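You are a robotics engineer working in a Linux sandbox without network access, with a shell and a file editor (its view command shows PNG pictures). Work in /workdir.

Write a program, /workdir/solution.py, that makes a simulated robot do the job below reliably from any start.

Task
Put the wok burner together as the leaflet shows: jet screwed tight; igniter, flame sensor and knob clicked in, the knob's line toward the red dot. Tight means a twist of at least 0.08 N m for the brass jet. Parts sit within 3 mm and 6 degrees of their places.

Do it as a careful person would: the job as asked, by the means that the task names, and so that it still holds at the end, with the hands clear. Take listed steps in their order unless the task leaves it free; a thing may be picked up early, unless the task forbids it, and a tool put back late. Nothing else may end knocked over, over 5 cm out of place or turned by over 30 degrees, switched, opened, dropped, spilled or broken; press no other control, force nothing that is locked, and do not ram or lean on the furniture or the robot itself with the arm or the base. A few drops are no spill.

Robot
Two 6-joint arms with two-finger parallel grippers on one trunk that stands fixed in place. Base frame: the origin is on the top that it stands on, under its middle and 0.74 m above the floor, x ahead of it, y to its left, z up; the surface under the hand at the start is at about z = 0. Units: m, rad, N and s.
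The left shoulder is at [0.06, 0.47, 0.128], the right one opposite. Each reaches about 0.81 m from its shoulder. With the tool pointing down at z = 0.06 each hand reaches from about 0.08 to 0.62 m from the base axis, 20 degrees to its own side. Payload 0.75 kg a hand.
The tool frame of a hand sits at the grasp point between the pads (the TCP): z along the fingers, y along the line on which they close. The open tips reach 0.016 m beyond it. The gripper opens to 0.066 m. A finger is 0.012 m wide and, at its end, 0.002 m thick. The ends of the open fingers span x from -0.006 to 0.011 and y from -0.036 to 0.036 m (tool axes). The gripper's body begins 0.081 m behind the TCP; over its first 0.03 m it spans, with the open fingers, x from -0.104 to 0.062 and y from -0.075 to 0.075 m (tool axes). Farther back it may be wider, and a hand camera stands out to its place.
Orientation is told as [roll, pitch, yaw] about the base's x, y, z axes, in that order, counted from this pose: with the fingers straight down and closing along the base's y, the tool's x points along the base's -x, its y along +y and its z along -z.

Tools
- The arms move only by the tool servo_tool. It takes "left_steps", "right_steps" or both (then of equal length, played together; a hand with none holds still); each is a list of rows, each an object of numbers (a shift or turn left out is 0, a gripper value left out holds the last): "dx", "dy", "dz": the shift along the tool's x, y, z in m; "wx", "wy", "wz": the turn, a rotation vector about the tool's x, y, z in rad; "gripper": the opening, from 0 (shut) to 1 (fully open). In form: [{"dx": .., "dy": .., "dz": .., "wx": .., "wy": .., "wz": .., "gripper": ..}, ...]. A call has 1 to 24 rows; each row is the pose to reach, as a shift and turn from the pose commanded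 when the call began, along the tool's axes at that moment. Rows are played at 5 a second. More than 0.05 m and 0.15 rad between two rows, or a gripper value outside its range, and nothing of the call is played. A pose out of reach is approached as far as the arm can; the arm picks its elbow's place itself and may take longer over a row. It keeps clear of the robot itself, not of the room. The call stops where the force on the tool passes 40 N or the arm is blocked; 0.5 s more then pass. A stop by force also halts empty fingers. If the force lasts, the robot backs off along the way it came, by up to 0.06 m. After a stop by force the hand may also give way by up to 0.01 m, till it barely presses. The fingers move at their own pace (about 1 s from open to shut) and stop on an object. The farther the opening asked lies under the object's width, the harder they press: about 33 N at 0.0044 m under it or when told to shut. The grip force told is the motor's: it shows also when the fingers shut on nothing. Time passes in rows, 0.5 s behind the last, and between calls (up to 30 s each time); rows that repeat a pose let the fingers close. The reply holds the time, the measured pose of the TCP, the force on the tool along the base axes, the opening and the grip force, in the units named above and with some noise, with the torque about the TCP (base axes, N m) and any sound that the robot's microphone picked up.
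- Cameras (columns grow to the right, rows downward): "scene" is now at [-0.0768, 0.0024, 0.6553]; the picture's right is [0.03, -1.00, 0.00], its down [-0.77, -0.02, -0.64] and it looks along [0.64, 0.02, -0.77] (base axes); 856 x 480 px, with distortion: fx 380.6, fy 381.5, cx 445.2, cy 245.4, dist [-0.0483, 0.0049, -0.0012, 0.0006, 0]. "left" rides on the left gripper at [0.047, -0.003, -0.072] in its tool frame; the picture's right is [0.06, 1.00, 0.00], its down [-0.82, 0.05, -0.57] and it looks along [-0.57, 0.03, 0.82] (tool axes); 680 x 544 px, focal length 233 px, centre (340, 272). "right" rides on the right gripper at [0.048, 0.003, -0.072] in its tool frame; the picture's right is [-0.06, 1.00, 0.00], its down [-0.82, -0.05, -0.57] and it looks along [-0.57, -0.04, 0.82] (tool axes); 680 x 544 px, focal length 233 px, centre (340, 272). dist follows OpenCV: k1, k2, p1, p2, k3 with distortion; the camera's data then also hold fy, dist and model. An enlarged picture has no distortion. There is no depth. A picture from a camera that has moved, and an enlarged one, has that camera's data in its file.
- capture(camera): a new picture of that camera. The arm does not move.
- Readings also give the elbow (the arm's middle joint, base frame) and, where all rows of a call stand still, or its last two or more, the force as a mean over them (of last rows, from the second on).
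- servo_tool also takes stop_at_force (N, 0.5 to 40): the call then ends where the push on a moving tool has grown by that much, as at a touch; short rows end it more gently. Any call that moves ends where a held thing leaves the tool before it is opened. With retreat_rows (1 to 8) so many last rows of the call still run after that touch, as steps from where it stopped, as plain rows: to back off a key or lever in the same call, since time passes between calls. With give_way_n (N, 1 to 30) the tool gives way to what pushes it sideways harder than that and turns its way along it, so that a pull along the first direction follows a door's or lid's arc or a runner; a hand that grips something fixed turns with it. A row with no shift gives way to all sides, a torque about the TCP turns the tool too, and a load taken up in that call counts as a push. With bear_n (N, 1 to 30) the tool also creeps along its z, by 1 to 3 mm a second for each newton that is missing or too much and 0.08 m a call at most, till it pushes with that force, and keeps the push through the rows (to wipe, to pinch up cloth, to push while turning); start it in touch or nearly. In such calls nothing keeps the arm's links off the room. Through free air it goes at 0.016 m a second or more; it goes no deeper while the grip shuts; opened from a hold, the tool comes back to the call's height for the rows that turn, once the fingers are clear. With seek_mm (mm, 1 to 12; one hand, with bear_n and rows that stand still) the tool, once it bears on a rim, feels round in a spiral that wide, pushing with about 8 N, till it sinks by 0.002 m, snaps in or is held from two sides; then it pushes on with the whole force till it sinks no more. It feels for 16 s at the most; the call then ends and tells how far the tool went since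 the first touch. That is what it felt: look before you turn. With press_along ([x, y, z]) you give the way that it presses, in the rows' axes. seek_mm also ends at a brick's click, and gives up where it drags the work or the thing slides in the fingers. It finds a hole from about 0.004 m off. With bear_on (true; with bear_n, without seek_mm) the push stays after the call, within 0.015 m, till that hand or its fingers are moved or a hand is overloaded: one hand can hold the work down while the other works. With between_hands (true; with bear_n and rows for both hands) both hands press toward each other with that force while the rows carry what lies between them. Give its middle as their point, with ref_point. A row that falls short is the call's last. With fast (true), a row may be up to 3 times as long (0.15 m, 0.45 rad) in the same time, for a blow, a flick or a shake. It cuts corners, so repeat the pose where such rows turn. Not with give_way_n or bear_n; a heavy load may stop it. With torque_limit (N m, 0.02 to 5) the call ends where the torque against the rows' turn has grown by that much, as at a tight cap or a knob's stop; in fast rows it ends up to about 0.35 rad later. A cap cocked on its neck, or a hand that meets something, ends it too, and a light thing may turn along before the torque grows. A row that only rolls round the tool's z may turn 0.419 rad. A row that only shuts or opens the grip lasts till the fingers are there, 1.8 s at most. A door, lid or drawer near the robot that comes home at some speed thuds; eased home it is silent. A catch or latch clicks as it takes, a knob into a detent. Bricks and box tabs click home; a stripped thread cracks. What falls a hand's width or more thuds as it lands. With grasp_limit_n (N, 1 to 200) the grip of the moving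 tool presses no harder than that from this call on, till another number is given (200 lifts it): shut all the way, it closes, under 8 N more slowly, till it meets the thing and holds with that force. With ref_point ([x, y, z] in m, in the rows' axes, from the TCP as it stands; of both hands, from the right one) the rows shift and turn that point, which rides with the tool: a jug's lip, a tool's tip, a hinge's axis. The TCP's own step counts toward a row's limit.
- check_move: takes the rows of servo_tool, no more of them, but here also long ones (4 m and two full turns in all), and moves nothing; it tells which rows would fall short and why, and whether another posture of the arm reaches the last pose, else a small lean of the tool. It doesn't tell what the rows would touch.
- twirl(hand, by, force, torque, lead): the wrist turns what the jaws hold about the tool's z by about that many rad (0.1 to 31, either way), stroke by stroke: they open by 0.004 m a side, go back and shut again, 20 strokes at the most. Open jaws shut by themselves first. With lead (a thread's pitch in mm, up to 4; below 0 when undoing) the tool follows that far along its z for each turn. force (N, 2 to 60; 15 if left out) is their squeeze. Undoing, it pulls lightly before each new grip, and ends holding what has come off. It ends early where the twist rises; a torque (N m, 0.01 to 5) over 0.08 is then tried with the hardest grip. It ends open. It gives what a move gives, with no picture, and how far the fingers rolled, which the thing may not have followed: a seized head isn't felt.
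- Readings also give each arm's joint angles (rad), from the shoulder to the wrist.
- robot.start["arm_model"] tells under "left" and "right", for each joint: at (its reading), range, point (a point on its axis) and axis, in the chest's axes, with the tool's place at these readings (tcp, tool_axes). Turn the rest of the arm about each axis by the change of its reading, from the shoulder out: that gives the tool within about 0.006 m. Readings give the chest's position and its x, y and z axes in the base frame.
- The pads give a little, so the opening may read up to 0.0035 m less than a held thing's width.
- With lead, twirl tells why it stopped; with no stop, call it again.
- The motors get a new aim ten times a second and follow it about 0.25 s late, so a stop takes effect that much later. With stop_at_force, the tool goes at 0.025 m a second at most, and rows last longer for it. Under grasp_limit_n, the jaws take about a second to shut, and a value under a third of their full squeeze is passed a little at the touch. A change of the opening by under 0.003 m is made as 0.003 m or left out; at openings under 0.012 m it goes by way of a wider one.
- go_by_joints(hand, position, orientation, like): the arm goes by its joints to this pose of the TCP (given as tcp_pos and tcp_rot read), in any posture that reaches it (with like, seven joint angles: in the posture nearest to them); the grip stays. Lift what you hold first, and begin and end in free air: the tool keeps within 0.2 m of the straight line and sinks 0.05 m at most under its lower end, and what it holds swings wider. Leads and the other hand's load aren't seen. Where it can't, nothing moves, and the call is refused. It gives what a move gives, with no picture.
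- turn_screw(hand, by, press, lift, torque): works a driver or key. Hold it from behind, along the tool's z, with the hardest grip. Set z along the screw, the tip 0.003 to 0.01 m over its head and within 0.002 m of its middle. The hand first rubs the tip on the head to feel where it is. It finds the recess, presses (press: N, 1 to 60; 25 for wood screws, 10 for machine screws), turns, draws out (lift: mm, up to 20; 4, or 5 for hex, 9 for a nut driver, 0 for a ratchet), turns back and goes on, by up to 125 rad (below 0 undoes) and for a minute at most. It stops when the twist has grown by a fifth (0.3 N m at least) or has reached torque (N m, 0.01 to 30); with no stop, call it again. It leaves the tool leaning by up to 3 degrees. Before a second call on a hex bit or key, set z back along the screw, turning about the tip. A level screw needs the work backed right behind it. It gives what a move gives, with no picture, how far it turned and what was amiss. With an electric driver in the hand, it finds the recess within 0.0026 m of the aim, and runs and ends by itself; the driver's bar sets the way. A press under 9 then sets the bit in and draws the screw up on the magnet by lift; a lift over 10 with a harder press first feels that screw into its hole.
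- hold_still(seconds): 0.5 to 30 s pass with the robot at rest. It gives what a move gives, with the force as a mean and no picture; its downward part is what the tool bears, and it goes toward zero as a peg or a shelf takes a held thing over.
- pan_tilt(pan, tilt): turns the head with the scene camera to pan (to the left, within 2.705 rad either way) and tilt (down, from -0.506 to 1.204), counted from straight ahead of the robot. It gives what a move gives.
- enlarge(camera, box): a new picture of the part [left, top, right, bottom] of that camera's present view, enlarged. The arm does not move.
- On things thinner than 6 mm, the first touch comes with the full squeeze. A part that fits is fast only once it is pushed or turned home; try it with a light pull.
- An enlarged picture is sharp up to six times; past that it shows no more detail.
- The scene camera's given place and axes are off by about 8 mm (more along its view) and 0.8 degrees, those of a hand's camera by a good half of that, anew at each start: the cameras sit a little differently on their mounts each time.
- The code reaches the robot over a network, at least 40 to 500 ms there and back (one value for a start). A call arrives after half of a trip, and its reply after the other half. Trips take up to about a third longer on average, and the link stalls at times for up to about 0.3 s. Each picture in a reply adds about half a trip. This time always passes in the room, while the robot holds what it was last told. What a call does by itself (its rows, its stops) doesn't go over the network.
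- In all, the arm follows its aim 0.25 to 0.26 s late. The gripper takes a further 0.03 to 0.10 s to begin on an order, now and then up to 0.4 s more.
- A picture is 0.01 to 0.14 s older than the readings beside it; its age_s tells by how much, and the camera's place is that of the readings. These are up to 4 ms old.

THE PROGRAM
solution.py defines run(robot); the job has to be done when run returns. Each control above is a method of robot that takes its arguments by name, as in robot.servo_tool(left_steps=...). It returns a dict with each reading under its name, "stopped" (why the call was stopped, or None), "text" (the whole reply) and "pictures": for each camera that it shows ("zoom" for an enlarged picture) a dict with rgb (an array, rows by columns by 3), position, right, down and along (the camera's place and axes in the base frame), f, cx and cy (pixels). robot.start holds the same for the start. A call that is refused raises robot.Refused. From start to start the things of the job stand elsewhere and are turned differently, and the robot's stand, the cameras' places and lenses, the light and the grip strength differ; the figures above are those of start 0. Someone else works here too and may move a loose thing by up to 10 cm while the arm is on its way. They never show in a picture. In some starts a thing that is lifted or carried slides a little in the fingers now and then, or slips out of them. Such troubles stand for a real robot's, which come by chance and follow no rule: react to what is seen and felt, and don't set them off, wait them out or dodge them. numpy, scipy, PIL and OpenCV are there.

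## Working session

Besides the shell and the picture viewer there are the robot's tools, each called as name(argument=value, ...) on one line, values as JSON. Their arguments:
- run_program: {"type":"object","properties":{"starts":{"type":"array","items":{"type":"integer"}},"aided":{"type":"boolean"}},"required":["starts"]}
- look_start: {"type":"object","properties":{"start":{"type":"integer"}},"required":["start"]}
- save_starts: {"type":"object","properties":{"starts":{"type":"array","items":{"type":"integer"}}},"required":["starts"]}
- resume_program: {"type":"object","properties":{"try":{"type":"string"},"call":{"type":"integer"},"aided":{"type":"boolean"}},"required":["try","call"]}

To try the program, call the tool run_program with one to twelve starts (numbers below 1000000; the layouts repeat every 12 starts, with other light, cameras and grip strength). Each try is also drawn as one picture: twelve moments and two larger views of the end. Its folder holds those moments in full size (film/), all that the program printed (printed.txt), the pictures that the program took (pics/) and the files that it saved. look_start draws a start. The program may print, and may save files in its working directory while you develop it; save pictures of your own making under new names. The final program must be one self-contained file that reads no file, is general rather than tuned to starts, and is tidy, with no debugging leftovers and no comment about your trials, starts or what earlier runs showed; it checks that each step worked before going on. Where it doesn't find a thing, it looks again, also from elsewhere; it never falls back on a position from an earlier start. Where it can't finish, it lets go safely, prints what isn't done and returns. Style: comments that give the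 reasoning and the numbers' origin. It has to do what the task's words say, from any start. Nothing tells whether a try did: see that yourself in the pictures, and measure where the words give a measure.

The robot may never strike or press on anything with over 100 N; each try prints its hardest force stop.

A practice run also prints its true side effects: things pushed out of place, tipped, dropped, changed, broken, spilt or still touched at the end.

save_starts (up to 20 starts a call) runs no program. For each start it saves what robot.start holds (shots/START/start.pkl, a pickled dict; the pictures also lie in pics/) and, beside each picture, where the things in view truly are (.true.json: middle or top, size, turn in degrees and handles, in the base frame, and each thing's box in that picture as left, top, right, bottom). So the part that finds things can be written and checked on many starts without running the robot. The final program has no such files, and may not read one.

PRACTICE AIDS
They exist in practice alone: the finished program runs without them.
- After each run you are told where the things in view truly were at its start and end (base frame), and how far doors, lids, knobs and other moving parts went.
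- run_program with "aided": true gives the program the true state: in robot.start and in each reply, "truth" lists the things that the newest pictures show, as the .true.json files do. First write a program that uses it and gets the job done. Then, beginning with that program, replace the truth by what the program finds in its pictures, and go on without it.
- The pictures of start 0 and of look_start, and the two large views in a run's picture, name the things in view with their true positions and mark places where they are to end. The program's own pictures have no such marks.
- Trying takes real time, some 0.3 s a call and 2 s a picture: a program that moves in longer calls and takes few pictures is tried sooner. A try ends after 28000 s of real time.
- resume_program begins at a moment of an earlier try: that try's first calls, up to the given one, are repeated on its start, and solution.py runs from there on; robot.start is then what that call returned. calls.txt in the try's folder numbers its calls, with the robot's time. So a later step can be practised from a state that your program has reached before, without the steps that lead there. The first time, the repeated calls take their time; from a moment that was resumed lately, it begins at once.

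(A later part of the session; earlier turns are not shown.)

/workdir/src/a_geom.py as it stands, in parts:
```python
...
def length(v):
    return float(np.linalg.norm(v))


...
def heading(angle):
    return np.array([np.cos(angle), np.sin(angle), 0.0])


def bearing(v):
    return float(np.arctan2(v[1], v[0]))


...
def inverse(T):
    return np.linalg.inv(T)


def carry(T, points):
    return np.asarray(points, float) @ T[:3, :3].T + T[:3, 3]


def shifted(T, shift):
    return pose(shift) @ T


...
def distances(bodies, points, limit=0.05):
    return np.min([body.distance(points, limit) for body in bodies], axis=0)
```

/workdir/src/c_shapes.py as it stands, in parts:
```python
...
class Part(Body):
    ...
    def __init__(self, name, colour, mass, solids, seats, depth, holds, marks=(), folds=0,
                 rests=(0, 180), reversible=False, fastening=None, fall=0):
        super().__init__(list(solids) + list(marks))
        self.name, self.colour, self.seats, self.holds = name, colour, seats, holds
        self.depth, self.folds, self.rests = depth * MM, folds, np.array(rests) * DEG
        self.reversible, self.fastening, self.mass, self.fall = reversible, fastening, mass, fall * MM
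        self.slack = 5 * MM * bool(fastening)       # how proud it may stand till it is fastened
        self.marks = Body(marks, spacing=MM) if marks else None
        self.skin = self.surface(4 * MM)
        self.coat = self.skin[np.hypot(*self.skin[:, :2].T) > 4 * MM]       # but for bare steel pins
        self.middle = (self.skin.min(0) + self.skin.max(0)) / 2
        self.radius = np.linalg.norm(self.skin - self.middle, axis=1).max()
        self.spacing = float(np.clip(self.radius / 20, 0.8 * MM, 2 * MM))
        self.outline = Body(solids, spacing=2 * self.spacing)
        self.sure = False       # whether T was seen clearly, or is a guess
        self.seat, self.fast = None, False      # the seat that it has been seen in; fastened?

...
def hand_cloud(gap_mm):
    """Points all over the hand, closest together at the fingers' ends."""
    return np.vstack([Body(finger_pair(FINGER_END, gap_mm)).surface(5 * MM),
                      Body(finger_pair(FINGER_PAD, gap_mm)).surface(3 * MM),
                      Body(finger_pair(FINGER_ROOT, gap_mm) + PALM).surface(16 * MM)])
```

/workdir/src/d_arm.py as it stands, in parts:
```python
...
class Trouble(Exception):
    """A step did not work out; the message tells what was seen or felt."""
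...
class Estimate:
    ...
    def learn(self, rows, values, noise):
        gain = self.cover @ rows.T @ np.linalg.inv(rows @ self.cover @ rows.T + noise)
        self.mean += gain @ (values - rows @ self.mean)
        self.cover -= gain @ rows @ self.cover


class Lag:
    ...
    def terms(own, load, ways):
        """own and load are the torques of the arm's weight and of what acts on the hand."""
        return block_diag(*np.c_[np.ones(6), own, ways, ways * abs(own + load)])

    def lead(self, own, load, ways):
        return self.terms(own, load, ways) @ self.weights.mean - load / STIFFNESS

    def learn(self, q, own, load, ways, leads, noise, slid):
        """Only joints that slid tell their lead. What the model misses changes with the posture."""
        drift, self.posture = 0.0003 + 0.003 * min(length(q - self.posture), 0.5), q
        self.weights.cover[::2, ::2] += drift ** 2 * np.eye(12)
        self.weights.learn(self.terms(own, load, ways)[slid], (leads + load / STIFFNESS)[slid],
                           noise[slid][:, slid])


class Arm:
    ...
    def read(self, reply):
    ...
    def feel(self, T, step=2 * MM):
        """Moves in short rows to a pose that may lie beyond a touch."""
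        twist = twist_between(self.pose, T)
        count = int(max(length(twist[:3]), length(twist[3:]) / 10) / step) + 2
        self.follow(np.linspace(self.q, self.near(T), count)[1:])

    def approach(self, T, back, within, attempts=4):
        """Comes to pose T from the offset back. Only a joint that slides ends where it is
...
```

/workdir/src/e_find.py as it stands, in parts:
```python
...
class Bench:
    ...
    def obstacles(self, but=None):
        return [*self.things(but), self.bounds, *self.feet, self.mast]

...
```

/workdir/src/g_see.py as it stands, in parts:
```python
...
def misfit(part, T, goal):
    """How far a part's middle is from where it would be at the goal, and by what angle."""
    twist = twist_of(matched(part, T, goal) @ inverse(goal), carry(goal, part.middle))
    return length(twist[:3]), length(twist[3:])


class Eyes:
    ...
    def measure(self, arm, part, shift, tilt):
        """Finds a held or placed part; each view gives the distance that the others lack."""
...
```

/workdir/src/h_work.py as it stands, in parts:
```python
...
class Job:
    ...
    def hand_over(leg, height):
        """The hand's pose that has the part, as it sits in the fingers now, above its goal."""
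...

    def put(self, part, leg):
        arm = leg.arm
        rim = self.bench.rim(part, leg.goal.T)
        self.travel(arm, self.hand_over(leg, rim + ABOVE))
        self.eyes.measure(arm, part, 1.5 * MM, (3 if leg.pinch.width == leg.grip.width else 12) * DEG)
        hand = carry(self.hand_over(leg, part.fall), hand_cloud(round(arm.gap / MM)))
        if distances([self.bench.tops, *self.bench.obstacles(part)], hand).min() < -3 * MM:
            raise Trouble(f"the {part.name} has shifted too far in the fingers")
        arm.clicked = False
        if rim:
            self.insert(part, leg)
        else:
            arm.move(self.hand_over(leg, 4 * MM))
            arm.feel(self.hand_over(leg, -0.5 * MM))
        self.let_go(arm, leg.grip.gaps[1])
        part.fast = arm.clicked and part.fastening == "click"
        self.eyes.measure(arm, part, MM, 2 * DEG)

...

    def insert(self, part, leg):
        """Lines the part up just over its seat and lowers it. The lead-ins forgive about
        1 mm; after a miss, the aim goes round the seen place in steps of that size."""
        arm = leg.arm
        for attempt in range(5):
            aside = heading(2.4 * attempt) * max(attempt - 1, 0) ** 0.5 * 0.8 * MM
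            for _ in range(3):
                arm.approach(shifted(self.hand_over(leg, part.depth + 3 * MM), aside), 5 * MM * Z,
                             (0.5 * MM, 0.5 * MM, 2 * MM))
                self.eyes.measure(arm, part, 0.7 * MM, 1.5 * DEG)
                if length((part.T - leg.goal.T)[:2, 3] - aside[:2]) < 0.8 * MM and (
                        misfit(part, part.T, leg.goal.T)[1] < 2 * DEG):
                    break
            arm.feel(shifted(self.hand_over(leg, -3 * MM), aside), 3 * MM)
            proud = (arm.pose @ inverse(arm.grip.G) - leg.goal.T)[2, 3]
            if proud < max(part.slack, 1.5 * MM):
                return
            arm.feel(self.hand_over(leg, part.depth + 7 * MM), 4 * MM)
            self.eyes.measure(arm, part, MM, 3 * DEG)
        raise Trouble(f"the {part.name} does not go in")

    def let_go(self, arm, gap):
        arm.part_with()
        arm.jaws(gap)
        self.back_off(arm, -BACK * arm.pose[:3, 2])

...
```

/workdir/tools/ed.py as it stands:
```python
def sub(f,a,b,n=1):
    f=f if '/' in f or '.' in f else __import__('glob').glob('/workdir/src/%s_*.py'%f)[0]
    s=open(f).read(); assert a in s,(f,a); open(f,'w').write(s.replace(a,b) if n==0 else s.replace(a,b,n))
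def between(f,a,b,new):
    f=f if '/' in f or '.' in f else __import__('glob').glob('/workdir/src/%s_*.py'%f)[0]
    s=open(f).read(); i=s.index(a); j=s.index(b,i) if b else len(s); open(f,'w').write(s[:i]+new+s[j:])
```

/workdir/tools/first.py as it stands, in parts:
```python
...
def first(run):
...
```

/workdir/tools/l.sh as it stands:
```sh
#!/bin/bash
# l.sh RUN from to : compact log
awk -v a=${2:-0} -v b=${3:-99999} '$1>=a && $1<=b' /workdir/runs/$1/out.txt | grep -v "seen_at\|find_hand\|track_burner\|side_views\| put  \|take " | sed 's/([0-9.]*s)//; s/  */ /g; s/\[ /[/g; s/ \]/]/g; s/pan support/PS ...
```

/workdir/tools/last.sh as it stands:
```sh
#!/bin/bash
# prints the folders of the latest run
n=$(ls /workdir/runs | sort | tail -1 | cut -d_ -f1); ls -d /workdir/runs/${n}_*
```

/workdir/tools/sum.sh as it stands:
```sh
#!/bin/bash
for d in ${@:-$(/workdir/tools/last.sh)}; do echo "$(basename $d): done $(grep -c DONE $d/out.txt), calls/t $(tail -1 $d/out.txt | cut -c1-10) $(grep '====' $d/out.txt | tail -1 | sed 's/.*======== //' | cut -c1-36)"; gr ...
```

```bash
cd /workdir && cat > /tmp/e.py <<'E'
exec(open('/workdir/tools/ed.py').read())
sub('c','''        self.slack = 5 * MM * bool(fastening)       # how proud it may stand till it is fastened
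''','''        self.slack = max(depth - 6, 5) * MM * bool(fastening)   # how proud it may stand till fastened
''')
sub('h','''    def put(self, part, leg):''','''    def overlap(self, part, leg):
        """How far short of its goal the part stops because the hand touches down first."""
        hand = carry(self.hand_over(leg, part.fall), hand_cloud(round(leg.arm.gap / MM)))
        return max(-distances([self.bench.tops, *self.bench.obstacles(part)], hand).min(), 0)

    def put(self, part, leg):''')
sub('h','''        hand = carry(self.hand_over(leg, part.fall), hand_cloud(round(arm.gap / MM)))
        if distances([self.bench.tops, *self.bench.obstacles(part)], hand).min() < -3 * MM:
''','''        if self.overlap(part, leg) > 3 * MM:
''')
between('h','    def insert(self, part, leg):','    def let_go(','''    def insert(self, part, leg):
        """Lines the part up just over its seat and lowers it. The lead-ins forgive less than
        1 mm. After a miss the aim spirals out, starting opposite to where the hand strayed."""
        arm, aside = leg.arm, 0 * Z
        for attempt in range(5):
            for _ in range(3):
                arm.approach(shifted(self.hand_over(leg, part.depth + 3 * MM), aside), 5 * MM * Z,
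                             (0.5 * MM, 0.5 * MM, 2 * MM))
                self.eyes.measure(arm, part, 0.7 * MM, 1.5 * DEG)
                if length((part.T - leg.goal.T)[:2, 3] - aside[:2]) < 0.8 * MM and (
                        misfit(part, part.T, leg.goal.T)[1] < 2 * DEG):
                    break
            arm.feel(shifted(self.hand_over(leg, -3 * MM), aside), 3 * MM)
            miss = (arm.pose @ inverse(arm.grip.G) - leg.goal.T)[:3, 3]
            if miss[2] < max(part.slack, 1.5 * MM + min(self.overlap(part, leg), 2.5 * MM)):
                return
            way = bearing(aside) + 2.4 if attempt else bearing(-miss)      # the golden angle
            aside = heading(way) * (attempt + 1) ** 0.5 * 0.65 * MM
            arm.feel(self.hand_over(leg, part.depth + 7 * MM), 4 * MM)
            self.eyes.measure(arm, part, MM, 3 * DEG)
            if self.overlap(part, leg) > 3 * MM:
                break
        raise Trouble(f"the {part.name} does not go in")

''')
sub('d','''    def learn(self, q, own, load, ways, leads, noise, slid):
        """Only joints that slid tell their lead. What the model misses changes with the posture."""''','''    def learn(self, q, own, load, ways, leads, noise, slid):
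        """A joint tells its lead if it slid, or if it stuck under more than was thought enough.
        What the model misses changes with the posture."""
        telling = slid | (ways * (leads - self.lead(own, load, ways)) > 0)''')
sub('d','''        self.weights.learn(self.terms(own, load, ways)[slid], (leads + load / STIFFNESS)[slid],
                           noise[slid][:, slid])''','''        self.weights.learn(self.terms(own, load, ways)[telling], (leads + load / STIFFNESS)[telling],
                           noise[telling][:, telling])''')
E
python3 /tmp/e.py; W=165 tools/l.sh 039_start194 1060 1205 | grep -v "survey\|travel\|approach" | head -24; tools/sum.sh runs/039_start202 runs/039_start192| grep -v survey
```

```text
1065 1166 measure right bezel at [-113.6 0.3 39.] tilt 0.5 yaw -135.0 ERR [0.4 -0. -0.5] tilt 1/1 inhand [-0.4 0.2 -0.9 0. -0.2 -0.] 0.83/525 
1073 1171 measure right bezel at [-114.6 0.4 21.6] tilt 0.4 yaw -135.0 ERR [0.5 -0. -0.9] tilt 0/0 inhand [-0.4 0.2 -0.8 -0. -0.3 -0.] 0.82/523 
1074 1175 feel right miss [0.4 1.2 5.8 0.3 -0.4 0.1] F[0.1, 3.9, 11.7] gap 44.4 
1075 1177 feel right miss [0.4 0.4 0.8 0.1 -0.4 -0.3] F[1.1, 2.7, -5.7] gap 44.4 
1079 1177 measure right bezel at [-114. 0. 27.1] tilt 8.4 yaw -135.4 ERR [0.4 -0.1 -0.4] tilt 8/8 inhand [-0.9 0.2 -1.1 -0.7 -9. -0.2] 0.79/531 
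1087 1183 measure right bezel at [-115.1 0.3 22.6] tilt 0.3 yaw -135.0 ERR [0.5 0.7 0.1] tilt 0/0 inhand [-0.9 0.2 -1.1 -0.7 -8.9 -0.2] 0.80/501 
1088 1188 feel right miss [0.4 1.1 6.1 0.6 -0.3 -0.1] F[-0.3, 2.4, 9.6] gap 44.4 
1089 1190 feel right miss [-0.1 -0.6 -0.2 0.2 -0.3 0.] F[-1.0, -0.6, -6.5] gap 44.4 
1093 1190 measure right bezel at [-114.2 -0.8 25.7] tilt 9.1 yaw -135.0 ERR [0.6 -0. -0.9] tilt 9/9 inhand [-1.3 0.3 -1.5 -1.6 -18.4 -0.5] 0.80/495 
1113 1208 measure right bezel at [-115.1 -0.2 23.2] tilt 0.2 yaw -134.9 ERR [0.2 0.3 -0.3] tilt 0/0 inhand [-1.3 0.2 -1.5 -1.5 -18.4 -0.4] 0.83/506 
1114 1212 feel right miss [-0.1 0.7 5.3 0.5 -0.4 0.4] F[0.2, 1.9, 9.1] gap 44.4 
1115 1214 feel right miss [-0.6 0.3 1.1 0.2 -0.3 0.2] F[-0.2, -0.9, -6.1] gap 44.2 
1119 1214 measure right bezel at [-114.8 0.4 27.1] tilt 0.4 yaw -134.9 ERR [0.5 -0. -0.4] tilt 0/1 inhand [-1.3 0.2 -1.5 -1.5 -18.4 -0.4] 0.82/507 
1127 1220 measure right bezel at [-114. 0.8 21.7] tilt 0.2 yaw -134.8 ERR [0.3 0.4 -0.8] tilt 0/0 inhand [-1.3 0.2 -1.5 -1.4 -18.4 -0.4] 0.83/507 
1128 1224 feel right miss [0.3 1.4 5.7 0.6 -0.3 0.2] F[-0.2, 1.4, 11.9] gap 44.2 
1129 1226 feel right miss [0.7 0.7 0.4 -0.1 -0. -0.2] F[0.4, 0.5, -5.4] gap 44.2 
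1133 1226 measure right bezel at [-114. -0.1 27.] tilt 10.5 yaw -135.3 ERR [0.6 0.9 -0.6] tilt 10/10 inhand [-1.9 0.3 -2.6 -2. -28.8 -0.5] 0.76/524 
1141 1232 measure right bezel at [-115.9 0.1 22.] tilt 0.2 yaw -134.9 ERR [0.5 0.7 -0.5] tilt 0/0 inhand [-1.8 0.2 -2.7 -1.9 -29. -0.5] 0.78/610 
1142 1236 feel right miss [1. 0.9 6.2 0.3 -0.8 0.6] F[-2.1, 0.0, 9.3] gap 44.0 
1143 1238 feel right miss [-1.5 0.7 -0.5 0. -0.2 0.3] F[0.1, -1.4, -6.2] gap 44.0 
1147 1238 measure right bezel at [-115.5 0.6 25.8] tilt 0.3 yaw -134.9 ERR [0.8 0.2 -0.7] tilt 0/1 inhand [-1.8 0.3 -2.8 -1.9 -29.1 -0.5] 0.77/608 
1152 1241 measure right bezel at [-113.6 -0.3 34.] tilt 0.5 yaw -135.0 ERR [0.7 0.4 -0.5] tilt 0/1 inhand [-1.7 0.3 -2.8 -2. -29.1 -0.5] 0.74/604 
1157 1244 measure right bezel at [-113.6 -0.2 34.1] tilt 0.4 yaw -135.1 ERR [0.7 0.5 -0.4] tilt 0/1 inhand [-1.8 0.3 -2.7 -1.9 -29. -0.4] 0.77/602 
1162 1256 measure right bezel at [-43.7 -375. -21.5] tilt 0.8 yaw 24.6 ERR [-1.1 0.2 -1.] tilt 1/1 inhand [-2.1 0.2 -2. -2. -28.2 -0.5] 0.86/266 
039_start202: done 15, calls/t 1289  1267 knob DONE wall 1763 0.67/771 0.74/55
  77   105 RECOVER Trouble: the left hand meets something on its way to the jet
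 599   571 put   (0.6s)  !!the flame ring has slipped out of the left hand
 599   571 RECOVER Trouble: the flame ring has slipped out of the left hand
039_start192: done 15, calls/t 1172  1166 knob DONE wall 1658 0.64/776 0.70/48
 585   596 RECOVER Trouble: the centre disc has slipped out of the right hand
 599   614 RECOVER Trouble: the centre disc is not where it was seen
```

```bash
cd /workdir && W=175 tools/l.sh 039_start202 70 105 | grep -v "survey"
```

```text
 73 90 leg jet n384 tot 5.0 room [12. 12.] | L th-0 [lean0 c1.3] [lean0 c0.8] 
 74 102 travel left miss [0.5 0.3 9. -1. -0.4 -0.] 
 75 102 inspect left jet at [-216.4 -179.2 -56.7] tilt 0.2 yaw -39.0 ERR [-0.8 0.1 -0.2] tilt 0/0 0.81/190 
 77 105 move left miss [-0.3 1.3 -5.1 0.5 0.2 0.] F[-2.9, 16.3, 0.5] gap 30.1 
 77 105 RECOVER Trouble: the left hand meets something on its way to the jet
 78 106 jaws F[-0.6, 1.4, -1.5] gap 35.0 
 80 108 move left miss [-0.1 0.1 2.5 -0. -0.1 0.2] F[0.0, -1.3, -5.3] gap 35.0 
 88 119 travel right miss [0.5 -1.1 -0.2 -0.3 -0.1 -0.2] 
 89 119 inspect right jet at [-215.8 -179.4 -57.] tilt 0.2 yaw -39.0 ERR [-0.2 -0.2 -0.5] tilt 0/0 0.72/194 
 89 119 leg jet n340 tot 4.6 room [12. 12.] | L th-0 [lean-0 c0.8] [lean0 c0.8] 
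 91 132 travel left miss [1.5 -0.5 7.8 -0.7 -0.3 0.2] 
 92 132 inspect left jet at [-216.4 -179.3 -57.1] tilt 0.2 yaw 8.3 ERR [-0.8 0.1 -0.6] tilt 0/0 0.71/224 
 94 134 move left miss [-0. 0.9 -2.1 0.2 0.1 0.1] F[0.2, -3.0, 3.2] gap 30.1 
 95 134 inspect left jet at [-216.2 -179.5 -56.8] tilt 0.2 yaw 8.3 ERR [-0.6 -0.2 -0.3] tilt 0/0 0.74/223 
 97 136 move left miss [1.3 -0.2 1.1 0. -0.1 0.] F[1.1, -2.3, 3.7] gap 30.1 
 101 140 approach left miss [0.1 -0.1 -0.3 -0.1 -0.3 -0.1] F[-0.3, -2.3, 4.0] gap 30.1 
 102 142 jaws F[1.3, -2.6, 0.5] gap 16.4 
 103 143 feel left miss [-0.5 0.2 -0.5 0.1 0. 0.1] F[1.9, -1.1, -5.7] gap 16.4 
 104 147 travel left miss [0.8 0.2 0.6 0.1 0.2 0.] 
```

```bash
cd /workdir && cat src/_head.txt src/a_geom.py; sed -n '1,/^class View/p;/^class Trace/,/^class Fit/p' src/b_vision.py
```

```text
"""Puts the wok burner together as its leaflet shows.

The arms' readings are off by several mm and degrees, while the parts fit to about half a mm.
So all is done by sight. Models of the burner, the parts and the fingers are fitted to the edges
in the pictures; that finds the parts, corrects the arms' models and checks each step. A planner
picks the hand, the grip and, where one grip won't do, a place to set the part down in between.
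"""
import collections
import contextlib
import copy
import functools
import itertools
import re

import cv2
import numpy as np
from scipy import ndimage, sparse
from scipy.linalg import block_diag
from scipy.spatial import ConvexHull
from scipy.spatial.distance import cdist
from scipy.spatial.transform import Rotation

MM = 1e-3
DEG = np.pi / 180
X, Y, Z = np.eye(3)


# ----------------------------------------------------------------------------- poses
# A pose is a 4 x 4 matrix. A twist is a shift and a rotation vector, in that order.

def unit(v):
    v = np.asarray(v, float)
    return v / (np.linalg.norm(v, axis=-1, keepdims=True) + 1e-12)


def length(v):
    return float(np.linalg.norm(v))


def angle_between(a, b):
    return float(np.arccos(np.clip(unit(a) @ unit(b), -1, 1)))


def wrap(angle, period=2 * np.pi):
    return (angle + period / 2) % period - period / 2


def heading(angle):
    return np.array([np.cos(angle), np.sin(angle), 0.0])


def bearing(v):
    return float(np.arctan2(v[1], v[0]))


def turn(vector):
    return cv2.Rodrigues(np.asarray(vector, float))[0]


def turn_vector(matrix):
    return Rotation.from_matrix(matrix).as_rotvec()


def turn_onto(a, b):
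    """The smallest rotation that takes direction a to direction b."""
    axis = np.cross(a, b)
    if length(axis) < 1e-9:
        axis = np.cross(a, X if abs(a[0]) < 0.9 else Y)
    return turn(unit(axis) * angle_between(a, b))


def around(centre, radius):
    """Points on a ball: what an enlarged picture has to take in."""
    return centre + radius * unit(list(itertools.product((-1, 0, 1), repeat=3)))


def sample(points, count):
    return points[np.linspace(0, len(points) - 1, count).astype(int)]


def pose(position=(0, 0, 0), rotation=np.eye(3)):
    T = np.eye(4)
    T[:3, :3], T[:3, 3] = rotation, position
    return T


def inverse(T):
    return np.linalg.inv(T)


def carry(T, points):
    return np.asarray(points, float) @ T[:3, :3].T + T[:3, 3]


def shifted(T, shift):
    return pose(shift) @ T


def levelled(T, height):
    return pose(np.r_[T[:2, 3], height], turn(bearing(T[:3, 0]) * Z))


def motion(twist, pivot):
    """The rigid motion that turns about pivot and then shifts."""
    R = turn(twist[3:])
    return pose(pivot - R @ pivot + twist[:3], R)


def twist_of(M, pivot):
    return np.r_[carry(M, pivot) - pivot, turn_vector(M[:3, :3])]


def twist_between(A, B):
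    return twist_of(B @ inverse(A), A[:3, 3])


# ----------------------------------------------------------------------------- solids
# Every thing is a few turned or flat-faced solids. A solid tells which of its edges can
# show from a point of view, and where it cuts a ray; that is all that the vision needs.

CREASE = np.cos(25 * DEG)   # faces that meet more flatly than this show no edge


class Turned:
    """A solid of revolution. The profile (radius, height; mm) runs counter-clockwise."""

    def __init__(self, profile, at=(0, 0)):
        self.a = np.array(profile, float) * MM
        self.b = np.roll(self.a, -1, axis=0)
        self.at = np.r_[at, 0] * MM
        self.normal = unit((self.b - self.a)[:, ::-1] * [1, -1])
        radius, low, high = self.a[:, 0].max(), self.a[:, 1].min(), self.a[:, 1].max()
        self.middle = self.at + Z * (low + high) / 2
        self.reach = np.hypot(radius, (high - low) / 2)

    def edges(self, eye, spacing):
        """Lists (points, tangents, outward); outward is zero except on the outline."""
        eye = eye - self.at
        found = []
        for (r, z), end, before, after in zip(self.a, self.b, np.roll(self.normal, 1, 0),
                                              self.normal):
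            if r > 0:
                angles = np.linspace(0, 2 * np.pi, max(10, int(2 * np.pi * r / spacing)), False)
                radial = np.c_[np.cos(angles), np.sin(angles), 0 * angles]
                sight = np.c_[radial @ eye - r, np.full(len(angles), eye[2] - z)]
                one, two = sight @ before > 0, sight @ after > 0
                outline = (one != two) & (before[0] * after[1] > before[1] * after[0])
                keep = outline | (one & two & (before @ after < CREASE))
                out = (radial * (before + after)[0] + Z * (before + after)[1]) * outline[:, None]
                tangent = radial[:, [1, 0, 2]] * [-1, 1, 0]
                found.append(((self.at + r * radial + z * Z)[keep], tangent[keep], out[keep]))
            if abs(after[0]) > 0.2 and r + end[0] > 0:
                # The two lines along which the sight grazes a cylinder or cone.
                cosine = (r - after[1] / after[0] * (eye[2] - z)) / (length(eye[:2]) + 1e-9)
                count = int(length(end - (r, z)) / spacing + 0.5)
                if abs(cosine) < 1 and count:
                    share = (np.arange(count)[:, None] + 0.5) / count
                    for side in (1, -1):
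                        radial = heading(bearing(eye) + side * np.arccos(cosine))
                        p, q = r * radial + z * Z, end[0] * radial + end[1] * Z
                        found.append((self.at + p + share * (q - p), unit(q - p) + 0 * share,
                                      after[0] * radial + after[1] * Z + 0 * share))
        return found

    def cut(self, origins, rays):
        """How far along each ray its first crossing of the surface lies (inf: none)."""
        o, d = (origins - self.at)[:, :, None], rays[:, :, None]
        (r0, z0), (r1, z1) = self.a.T, self.b.T
        level = z0 == z1
        with np.errstate(all="ignore"):
            t = (z0[level] - o[:, 2]) / d[:, 2]
            r = np.hypot(o[:, 0] + t * d[:, 0], o[:, 1] + t * d[:, 1])
            cuts = [np.where((t > 0) & ((r - r0[level]) * (r - r1[level]) <= 0), t, np.inf)]
            r0, z0, r1, z1 = (v[~level & (r0 + r1 > 0)] for v in (r0, z0, r1, z1))
            slope = (r1 - r0) / (z1 - z0)
            start, rate = r0 + slope * (o[:, 2] - z0), slope * d[:, 2]
            a = d[:, 0] ** 2 + d[:, 1] ** 2 - rate ** 2
            b = o[:, 0] * d[:, 0] + o[:, 1] * d[:, 1] - start * rate
            root = np.sqrt(b * b - a * (o[:, 0] ** 2 + o[:, 1] ** 2 - start ** 2))
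            for t in ((-b - root) / a, (-b + root) / a):
                z = o[:, 2] + t * d[:, 2]
                cuts.append(np.where((t > 0) & ((z - z0) * (z - z1) <= 0), t, np.inf))
        return np.hstack(cuts).min(1)

    def distance(self, points):
        """Distance from the surface, below zero inside."""
        p = points - self.at
        p = np.c_[np.hypot(p[:, 0], p[:, 1]), p[:, 2]][:, None] - self.a
        side = self.b - self.a
        share = np.clip((p * side).sum(2) / (side * side).sum(1), 0, 1)
        gaps = np.linalg.norm(p - share[..., None] * side, axis=2)
        spans = (p[..., 1] >= 0) != (p[..., 1] >= side[:, 1])
        before = (p[..., 0] * side[:, 1] < p[..., 1] * side[:, 0]) == (side[:, 1] > 0)
        inside = (spans & before).sum(1) % 2
        return gaps[:, self.a[:, 0] + self.b[:, 0] > 0].min(1) * (1 - 2 * inside)

    def surface(self, spacing):
        circles = []
        for a, b in zip(self.a, self.b):
            for r, z in np.linspace(a, b, int(length(b - a) / spacing) + 1, False):
                angles = np.linspace(0, 2 * np.pi, int(2 * np.pi * r / spacing) + 4, False)
                if r > 0:
                    circles.append(np.c_[r * np.cos(angles), r * np.sin(angles), z + 0 * angles])
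        return np.vstack(circles) + self.at


class Block:
    """The convex hull of some corners (mm)."""

    def __init__(self, corners, creases=True):
        self.corners = np.array(corners, float) * MM
        hull = ConvexHull(self.corners)
        self.planes = np.unique(hull.equations.round(7), axis=0)
        self.middle = self.corners.mean(0)
        self.reach = np.linalg.norm(self.corners - self.middle, axis=1).max()
        self.triangles = self.corners[hull.simplices]
        self.lines = []
        for i, neighbours in enumerate(hull.neighbors):
            for k, j in enumerate(neighbours):
                one, two = hull.equations[[i, j], :3]
                if i < j and one @ two < 0.99999:
                    p, q = self.corners[np.delete(hull.simplices[i], k)]
                    self.lines.append((p, q, one, two, creases and one @ two < CREASE))

    def edges(self, eye, spacing):
        found = []
        for p, q, one, two, sharp in self.lines:
            facing = int(one @ (eye - p) > 0) + int(two @ (eye - p) > 0)
            count = int(length(q - p) / spacing + 0.5)
            if count and (facing == 1 or (facing == 2 and sharp)):
                share = (np.arange(count)[:, None] + 0.5) / count
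                found.append((p + share * (q - p), unit(q - p) + 0 * share,
                              (one + two) * (facing == 1) + 0 * share))
        return found

    def cut(self, origins, rays):
        rate = rays @ self.planes[:, :3].T + 1e-15
        t = -(origins @ self.planes[:, :3].T + self.planes[:, 3]) / rate
        enter = np.where(rate < 0, t, 0).max(1).clip(0)
        leave = np.where(rate > 0, t, np.inf).min(1)
        return np.where(enter < leave, enter, np.inf)

    def distance(self, points):
        return (points @ self.planes[:, :3].T + self.planes[:, 3]).max(1)

    def surface(self, spacing):
        points = [self.corners]
        points += [np.linspace(p, q, int(length(q - p) / spacing) + 2) for p, q, *_ in self.lines]
        for triangle in self.triangles:
            n = int(np.ptp(triangle, axis=0).max() / spacing) + 1
            shares = [(i, j, n - i - j) for i in range(n + 1) for j in range(n + 1 - i)]
            points.append(np.array(shares) @ triangle / n)
        points = np.vstack(points)
        first = np.unique((points / spacing).round(), axis=0, return_index=True)[1]
        return points[np.union1d(first, np.arange(len(self.corners)))]


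def box(xs, ys, zs, angle=0.0, **kind):
    return Block(np.array(list(itertools.product(xs, ys, zs))) @ turn(angle * Z).T, **kind)


class Body:
    """Solids that move as one, and where they are."""

    def __init__(self, solids, T=None, spacing=1.5 * MM):
        self.solids, self.T, self.spacing = solids, T, spacing
        self.middles = np.array([solid.middle for solid in solids])
        self.reaches = np.array([solid.reach for solid in solids])

    def at(self, T):
        twin = copy.copy(self)
        twin.T = T
        return twin

    def surface(self, spacing):
        return np.vstack([solid.surface(spacing) for solid in self.solids])

    def edges(self, eye):
        eye = carry(inverse(self.T), eye)
        found = [e for solid in self.solids for e in solid.edges(eye, self.spacing)]
        points, tangents, outward = (np.vstack(column) for column in zip(*found))
        R = self.T[:3, :3]
        return carry(self.T, points), tangents @ R.T, outward @ R.T

    def cut(self, origins, rays):
        """For unit rays: the distance to the first surface."""
        origins, rays = carry(inverse(self.T), origins) + 0 * rays, rays @ self.T[:3, :3]
        along = (self.middles @ rays.T - (origins * rays).sum(1)).clip(0)
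        passes = cdist(self.middles, origins, "sqeuclidean") - along ** 2
        near = passes <= 1.01 * self.reaches[:, None] ** 2
        first = np.full(len(rays), np.inf)
        for k in np.flatnonzero(near.any(1)):
            some = near[k]
            first[some] = np.minimum(first[some], self.solids[k].cut(origins[some], rays[some]))
        return first

    def distance(self, points, limit):
        """Distance of each point from the body, as far as it is under the limit."""
        points = carry(inverse(self.T), points)
        near = cdist(self.middles, points) < self.reaches[:, None] + limit
        least = np.full(len(points), limit)
        for k in np.flatnonzero(near.any(1)):
            some = near[k]
            least[some] = np.minimum(least[some], self.solids[k].distance(points[some]))
        return least


def first_cut(bodies, origins, rays):
    return np.min([body.cut(origins, rays) for body in bodies], axis=0)


def distances(bodies, points, limit=0.05):
    return np.min([body.distance(points, limit) for body in bodies], axis=0)
# ----------------------------------------------------------------------------- pictures

DIRECTIONS = 8      # edge directions that are told apart in the coarse search
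EDGE = 0.045        # slope of the log colour per pixel at which an edge counts half


def camera_pose(picture):
    axes = np.c_[picture["right"], picture["down"], picture["along"]]
    return pose(picture["position"], Rotation.from_matrix(axes).as_matrix())


class View:
class Trace:
    """The edges of some bodies as one view should show them, and how they move in it
    when the bodies move by a twist about the pivot."""

    def __init__(self, view, bodies, blockers, pivot):
        self.view = view
        parts = [body.edges(view.eye) for body in bodies]
        points, tangents, outward = (np.vstack(column) for column in zip(*parts))
        keep = np.flatnonzero(view.shows(points))
        for body in list(bodies) + list(blockers):
            rays = unit(view.eye - points[keep])
            # Started a little off the surface, or an edge would hide itself.
            starts = points[keep] + 0.3 * MM * rays + 0.05 * MM * outward[keep]
            # The last 35 mm before a hand's camera are its own housing.
            free = np.linalg.norm(view.eye - starts, axis=1) - 35 * MM
            keep = keep[body.cut(starts, rays) > free]
        self.points, self.tangents, self.outward = points[keep], tangents[keep], outward[keep]
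        # An edge counts by its length in the picture. An outline nearly always shows;
        # whether a crease does is up to the light.
        lengths = np.linalg.norm(np.cross(self.tangents, unit(self.points - view.eye)), axis=1)
        self.weights = lengths * np.where(self.outward.any(1), 1, 0.35) + 1e-6
        self.place(np.eye(4), pivot)

    def place(self, M, pivot):
        view, points = self.view, carry(M, self.points)
        self.pixels, depth = view.project(points)
        self.scale = view.f / depth
        right, down, along = view.T[:3, :3].T
        flat = (self.pixels - view.centre) / view.f
        by_shift = (np.array([right, down]) - flat[..., None] * along) * self.scale[:, None, None]
        by_turn = np.cross((points - carry(M, pivot))[:, None], by_shift)
        self.rates = np.concatenate([by_shift, by_turn], axis=2)
        tangents = np.einsum("nij,nj->ni", by_shift, self.tangents @ M[:3, :3].T)
        self.normals = unit(tangents[:, ::-1] * [1, -1])

    def scores(self, twists, grain, most=250):
        """For each twist the share of edge points that land within about grain (m) of an
        edge of their own direction."""
        some = np.linspace(0, len(self.points) - 1, min(most, len(self.points))).astype(int)
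        k = int(np.clip(np.round(np.log2(np.median(self.scale) * grain / 1.5)), 0, 4))
        maps = self.view.response(k)
        normals = self.normals[some]
        direction = np.round(np.arctan2(normals[:, 1], normals[:, 0]) / np.pi * DIRECTIONS)
        pixels = self.pixels[some, :, None] + self.rates[some] @ twists.T
        u, v = (pixels / 2 ** k + 0.5).astype(np.int32).transpose(1, 0, 2)
        found = maps[direction.astype(int)[:, None] % DIRECTIONS,
                     v.clip(0, maps.shape[1] - 1), u.clip(0, maps.shape[2] - 1)]
        return self.weights[some] @ found / self.weights[some].sum()

    def measure(self, reach):
        """Looks along each point's normal for the likeliest edge within about reach (m).
        Gives its offset and the reach in pixels, and its strength from 0 to 1."""
        reach = np.maximum(self.scale * reach, 1.0)
        k = int(np.clip(np.log2(np.median(reach) / 2.5), 0, 3))
        steps = np.arange(-12, 13)
        sideways = self.normals[:, ::-1] * [1, -1]
        strips = []
        for side in (-1.5, 0, 1.5):
            at = ((self.pixels / 2 ** k + side * sideways)[:, None]
                  + steps[:, None] * self.normals[:, None]).astype(np.float32)
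            strips.append(cv2.remap(self.view.level(k), at[..., 0], at[..., 1],
                                    cv2.INTER_LINEAR, borderMode=cv2.BORDER_REPLICATE))
        mean = sum(strips) / 3
        across = np.linalg.norm(mean[:, 3:-1] - mean[:, 1:-3], axis=2) / 2
        lengthwise = np.linalg.norm(strips[2] - strips[0], axis=2)[:, 2:-2] / 3
        # The place is taken from the plain values: logarithms would push it to the dark side.
        slope = np.linalg.norm(np.exp(mean[:, 2:]) - np.exp(mean[:, :-2]), axis=2)
        before, here, after = slope[:, :-2], slope[:, 1:-1], slope[:, 2:]
        peak = (here >= before) & (here > after)
        between = 0.5 * (after - before) / np.maximum(2 * here - before - after, 1e-9) * peak
        offsets = (steps[2:-2] + between) * 2 ** k
        strength = peak * across ** 2 / (across ** 2 + 4 * lengthwise ** 2 + EDGE ** 2)
        best = (strength * np.exp(-0.5 * (offsets / reach[:, None]) ** 2)).argmax(1)
        rows = np.arange(len(best))
        return offsets[rows, best], reach, strength[rows, best]


def spread(shift, tilt, spin=None, axes=np.eye(3)):
    """How unsure a pose is: a matrix that makes twists of unit normal noise."""
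    tilt = np.broadcast_to(tilt, 2)
    S = np.zeros((6, 6))
    S[:3, :3] = axes * np.broadcast_to(shift, 3)
    S[3:, 3:] = axes * np.r_[tilt, tilt[0] if spin is None else spin]
    return S


class Fit:
```

```bash
cd /workdir && sed -n '1,/^class Sighting/p;/^class Silhouette/,/^class Bench/p;/    def search(self, chart/,$p' src/e_find.py
```

```text
# ----------------------------------------------------------------------------- finding parts

# Brightness, red over green and green over blue (logarithms): the middle and the spread of
# each paint, wide enough for daylight, lamplight and shade.
COLOURS = {"brass": ((4.55, 0.22, 0.6), (0.45, 0.2, 0.2)),
           "copper": ((4.85, 0.42, 0.4), (0.45, 0.17, 0.25)),
           "white": ((5.35, 0, 0), (0.28, 0.12, 0.12)),
           "grey": ((4.75, 0.08, 0.08), (0.35, 0.12, 0.12)),
           "black": ((4.2, -0.05, -0.08), (0.5, 0.13, 0.16)),
           "green": ((4.95, -0.37, -0.05), (0.45, 0.2, 0.17)),
           "red": ((4.7, 1, -0.05), (0.5, 0.3, 0.3))}
# Shares of a part's edges that show: wood grain and clutter give under 0.4, the wrong part
# up to 0.6.
CLEAR, SURE, FAINT = 0.62, 0.55, 0.3
PAINT = 0.3                 # what the right colour counts beside them
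UPRIGHT = 0.03              # decides between upright and upside down where both fit alike


def tones(logs):
    return logs @ np.array([[1 / 3, 1, 0], [1 / 3, -1, 1], [1 / 3, 0, -1]], np.float32)


def likeness(values, middle, width):
    return np.exp(-0.5 * (((values - middle) / width) ** 2).sum(-1))


def paint_match(views, part, blockers):
    """How much of the part's visible surface has the part's colour."""
    found = [0.0]
    for view in views:
        rays = unit(carry(part.T, part.middle + 0.9 * (sample(part.coat, 300) - part.middle)) - view.eye)
        depth = part.cut(view.eye, rays)
        free = depth < first_cut(blockers, view.eye, rays)
        points = view.eye + rays[free] * depth[free, None]
        u, v = view.project(points[view.shows(points)])[0].round().astype(int).T
        found += list(likeness(tones(view.level(0)[v, u]), *COLOURS[part.colour]))
    return float(np.mean(found))


def credible(support, paint):
    """Clear edges are enough, since glossy paint mirrors its surroundings; faint ones
    need the right colour too."""
    return support + min(paint, SURE - FAINT) > SURE + 0.05


class Chart:
    """Views from one place, laid flat as a map of the table, for the search by colour."""

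    CELL = 2 * MM

    def __init__(self, views, tops):
        self.views, self.eye = views, views[0].eye
        x, y = np.mgrid[0.02:0.74:self.CELL, -0.7:0.74:self.CELL]
        self.points = np.dstack([x, y, tops.T[2, 3] + (BOARD + 8) * MM + 0 * x]).astype(np.float32)
        self.tones, sharp = np.zeros_like(self.points), np.zeros(x.shape, np.float32)
        for view in views:
            u, v = view.project(self.points)[0].astype(np.float32).transpose(2, 0, 1)
            shown = view.shows(self.points)
            self.tones[shown] = tones(cv2.remap(view.level(1), u / 2, v / 2, cv2.INTER_LINEAR)[shown])
            detail = np.linalg.norm(view.level(0) - cv2.GaussianBlur(view.level(0), (0, 0), 2), axis=2)
            sharp[shown] = cv2.remap(cv2.GaussianBlur(detail, (0, 0), 3), u, v, cv2.INTER_LINEAR)[shown]
        seen = sharp > 0
        rays = unit(self.points - self.eye).reshape(-1, 3)
        heights = self.eye[2] + rays[:, 2] * tops.cut(self.eye, rays) - tops.T[2, 3]
        heights = (heights.reshape(x.shape) / MM).round()
        # A spot is odd where it is sharper than a shadow and differs from the surface that belongs
        # there: the steel, the base's sides, the board, the table, or the dark plates under the arms.
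        plates = (x < 0.165) & (abs(abs(y) - 0.46) < 0.105)
        surfaces = [(heights == 0, 5), ((heights < 0) & (heights > BOARD), 5), (heights == BOARD, 5),
                    ((heights == TABLE) & ~plates, 13), (plates & (y > 0), 13), (plates & (y < 0), 13)]
        self.odd = (heights >= TABLE) * sharp ** 2 / (sharp ** 2 + 0.03 ** 2)
        for area, doubt in surfaces:
            if (area & seen).any():
                near = ndimage.maximum_filter(area, doubt)
                self.odd[near] *= 1 - self.plainness(area & seen)[near]

    def plainness(self, area):
        """How like its surface each spot is. Shade is followed by a mean over some 30 mm
        that leaves out what stands out."""
        ground = np.median(self.tones[area], axis=0)
        for _ in range(3):
            weights = area * (likeness(self.tones, ground, (0.2, 0.04, 0.07)) + 1e-3)
            sums = np.dstack([self.tones * weights[..., None], weights]).astype(np.float32)
            sums = cv2.blur(cv2.blur(sums, (31, 31)), (31, 31))
            ground = sums[..., :3] / (sums[..., 3:] + 1e-9)
        return likeness(self.tones, ground, (0.25, 0.05, 0.08))

    def spots(self, part, blockers, count):
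        """Rays to the likeliest patches with the part's colour and size."""
        patches = self.odd * likeness(self.tones, *COLOURS[part.colour])
        known = patches > 0.05
        known[known] = np.isfinite(first_cut(blockers, self.eye, unit(self.points[known] - self.eye)))
        patches[ndimage.binary_dilation(known)] = 0
        radii = np.linalg.norm(part.skin[:, :2] - part.middle[:2], axis=1)
        inner, outer = radii.min() - 4 * MM, max(radii.max(), 8 * MM)
        beyond = 8 * MM + (part.radius if isinstance(part, Support) else outer)
        half = int(beyond / self.CELL) + 5
        x, y = self.CELL * np.mgrid[-half:half + 1, -half:half + 1]
        radii, sectors = np.hypot(x, y), (np.arctan2(y, x) % np.pi * 6 / np.pi).astype(int)
        on, *around = (cv2.filter2D(patches, -1, area / area.sum()) for area in (
            (radii >= inner) & (radii <= outer),
            *((radii > beyond) & (sectors == k) for k in range(6))))
        # A stripe, such as the board's edge, goes on to both sides; a part does not.
        merit = cv2.GaussianBlur(on - 0.9 * np.max(around, axis=0), (0, 0), 1.5)
        peaks = np.nonzero((merit == ndimage.maximum_filter(merit, 9)) & (merit > 0.02))
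        best = np.argsort(-merit[peaks])[:count]
        return list(zip(merit[peaks][best], unit(self.points[peaks][best] - self.eye)))


def leaning(tilts, step):
    """Rotations that tip a part by each tilt in all directions, about a step apart."""
    return [turn(way * Z) @ turn(tilt * Y) for tilt in tilts
            for way in np.linspace(0, 2 * np.pi, int(2 * np.pi * np.sin(tilt) / step) + 1, False)]


def lying(part, step):
    """Rotations that lay a part on its side, which for a pan support is either of its faces."""
    spins = (90, -90) if isinstance(part, Support) else [0]
    return [R @ turn(spin * DEG * Z) for R in leaning([np.pi / 2], step) for spin in spins]


def attitudes(part):
    """How a part may lie: at rest, or leaning on something as high as the board."""
    step = min(4 * MM / part.radius, 15 * DEG)
    leans = np.arange(0, min(17 * MM / part.radius, 46 * DEG), step)
    tilts = np.unique((part.rests[:, None] + np.r_[leans, -leans]).clip(0, np.pi))
    return leaning(tilts, step)


def spin_marks(views, part, T, blockers):
    """Turns a part about its axis to where its spokes or its line show clearly better."""
    def merit(angle):
        marks = part.marks.at(T @ pose(rotation=turn(angle * Z)))
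        traces = [Trace(view, [marks], [part.outline.at(T), *blockers], T[:3, 3]) for view in views]
        return sum(len(trace.points) * (trace.scores(np.zeros((1, 6)), MM)[0] - 0.1 - 0.1 * bool(angle))
                   for trace in traces if len(trace.points))
    return T @ pose(rotation=turn(Z * max(np.arange(0, 360 / part.folds, 4) * DEG, key=merit)))


class Sighting:
class Silhouette:
    """Rates thousands of poses of a pan support in one view at once, by the dark area
    within its outline and the edges along it. A pose is a rotation and the place of its weight."""

    def __init__(self, view, part, centre, things):
        self.view, weight = view, part.skin.mean(0)
        corners = np.insert(part.OUTLINE, 1, 0, axis=1) * MM - weight
        rim = np.vstack([np.linspace(a, b, round(length(b - a) / (6 * MM)), False)
                         for a, b in zip(corners, np.roll(corners, -1, 0))])
        self.steps = np.roll(rim, -1, 0) - rim
        self.rim, self.walls = rim + self.steps / 2, np.cross(Y, self.steps) * 10 * MM
        grid = np.mgrid[-59:12:7, 0:1, 4:78:7].reshape(3, -1).T * MM
        self.face = grid[part.at(np.eye(4)).distance(grid, MM) < 0] - weight
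        self.level = int(np.log2(view.f / length(centre - view.eye) * 1.5 * MM).clip(0, 3))
        # Red tells black from wood and steel even where it mirrors the sky. Known things don't count.
        red = view.level(self.level + 1)[..., 0]
        self.dark = np.tanh((np.percentile(red, 65) - 0.4 - red) / 0.15)
        v, u = np.nonzero(self.dark > -0.5)
        rays = view.rays(np.c_[u, v] * 2 ** (self.level + 1))
        self.fresh = np.ones_like(red)
        self.fresh[v, u] = np.isinf(first_cut(things, view.eye + 35 * MM * rays, rays))
        self.fresh = ndimage.minimum_filter(self.fresh, 3)
        self.dark *= self.fresh

    def merit(self, R, spots, coarse):
        def look(maps, points, *layer):
            pixels = self.view.project(points @ R.swapaxes(1, 2) + spots[:, None])[0]
            u, v = (pixels / round(self.view.size[0] / maps.shape[-1]) + 0.5).astype(int).transpose(2, 0, 1)
            return maps[(*layer, v.clip(0, maps.shape[-2] - 1), u.clip(0, maps.shape[-1] - 1))]

        sight = (unit(self.view.eye - spots)[:, None] @ R)[:, 0]
        facing, near = sight @ self.walls.T, 5 * MM * np.sign(sight[:, None] * Y)
        area = (look(self.dark, self.rim) * facing.clip(0)).sum(1)
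        area += look(self.dark, self.face + near).sum(1) * abs(sight[:, 1]) * (7 * MM) ** 2
        # Where a wall shows, the outline runs along the far face.
        outline = self.rim - near * np.sign(facing)[..., None]
        du, dv, _ = (self.steps @ R.swapaxes(1, 2) @ self.view.T[:3, :3]).transpose(2, 0, 1)
        direction = np.round(np.arctan2(-du, dv) / np.pi * DIRECTIONS).astype(int) % DIRECTIONS
        edges = look(self.view.response(self.level + coarse), outline, direction)
        # Both as shares: of twice a face's area, and of the way round it.
        return area / 0.005 + ((edges - FAINT) * look(self.fresh, outline) * np.hypot(du, dv)).sum(1) / 0.3


def tumbles(views, part, centre, blockers):
    """Like guesses, for a pan support. Leaning on its neighbours it may have any attitude,
    so random poses climb side by side, ever fewer and in ever smaller steps."""
    def hover(R, spots):
        """By how much it is sunk into the tops, or higher above them than a rack or slot."""
        above = spots * [1, 1, 0] + 0.3 * Z
        room = spots[:, 2] + (R[:, 2] @ corners.T).min(1) - 0.3 + tops.cut(above, 0 * above - Z)
        return abs(room - room.clip(0, 18 * MM)).clip(0, 0.1)

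    def merit(R, spots, coarse):
        return np.mean([one.merit(R, spots, coarse) for one in shown], 0) - hover(R, spots) / 0.1

    (tops, *things), random, weight = blockers, np.random.default_rng(0), part.skin.mean(0)
    corners = np.vstack([solid.corners for solid in part.solids]) - weight
    shown = [Silhouette(view, part, centre, things) for view in views]
    R = Rotation.from_quat(random.normal(size=(50000, 4))).as_matrix()
    R[:6000] = [turn(way * DEG * Z) @ turn_onto(up, Z) for up in part.UPS for way in range(0, 360, 9)] * 25
    spots = (centre + random.normal(0, 14 * MM, (len(R), 3))
             + random.uniform(-0.05, 0.1, (len(R), 1)) * unit(views[-1].eye - centre))
    best = np.argsort(hover(R, spots))[:15000]
    best = best[np.argsort(-merit(R[best], spots[best], True))]
    for stage, count in enumerate((900, 600, 400, 250, 160, 100, 70, 50, 40, 40)):
        moves = random.normal(size=(count, 16, 6)) * 0.8 ** stage
        moves[:, 0] = 0
        moves, parents = moves.reshape(-1, 6), best[:count].repeat(16)
        R = Rotation.from_rotvec(moves[:, 3:] * 10 * DEG).as_matrix() @ R[parents]
        spots = spots[parents] + moves[:, :3] * 4 * MM
        merits = merit(R, spots, stage < 5).reshape(count, 16)
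        best = (16 * np.arange(count) + merits.argmax(1))[np.argsort(-merits.max(1))]
    return [(merits.flat[k], pose(spots[k], R[k]) @ pose(-weight)) for k in best]


class Place(collections.namedtuple("Place", "body local")):
    """A pose that goes along with a body."""

    @property
    def T(self):
        return self.body.T @ self.local


class Bench:
    def search(self, chart, part, hiders, closer, count):
        """Sightings of the part at up to count patches of its colour, the likeliest first.
        closer gives an enlarged view of some points."""
        blockers, found = self.solids(part) + hiders, []
        spots = chart.spots(part, [*self.things(part), self.bounds, *self.feet, *hiders], count)
        for patch, ray in spots:
            ground = self.tops.cut(chart.eye, ray[None])[0]
            if np.isinf(ground) or (patch < 0.6 * spots[0][0] and any(
                    credible(seen.support, seen.paint) for _, seen in found)):
                continue
            centre = chart.eye + ray * (ground + 9 * MM / ray[2])
            view = closer(around(centre, part.radius + 25 * MM))
            seen = self.recognise(view, part, centre, blockers)
            if seen and seen.merit + PAINT * patch > FAINT and not self.clashes(part, seen.T) and (
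                    seen.paint > 0.1 or seen.merit > CLEAR and isinstance(part, Support)):
                found.append((seen.rank + 2 * PAINT * patch, seen))
        return [seen for _, seen in sorted(found, key=lambda entry: -entry[0])]
```

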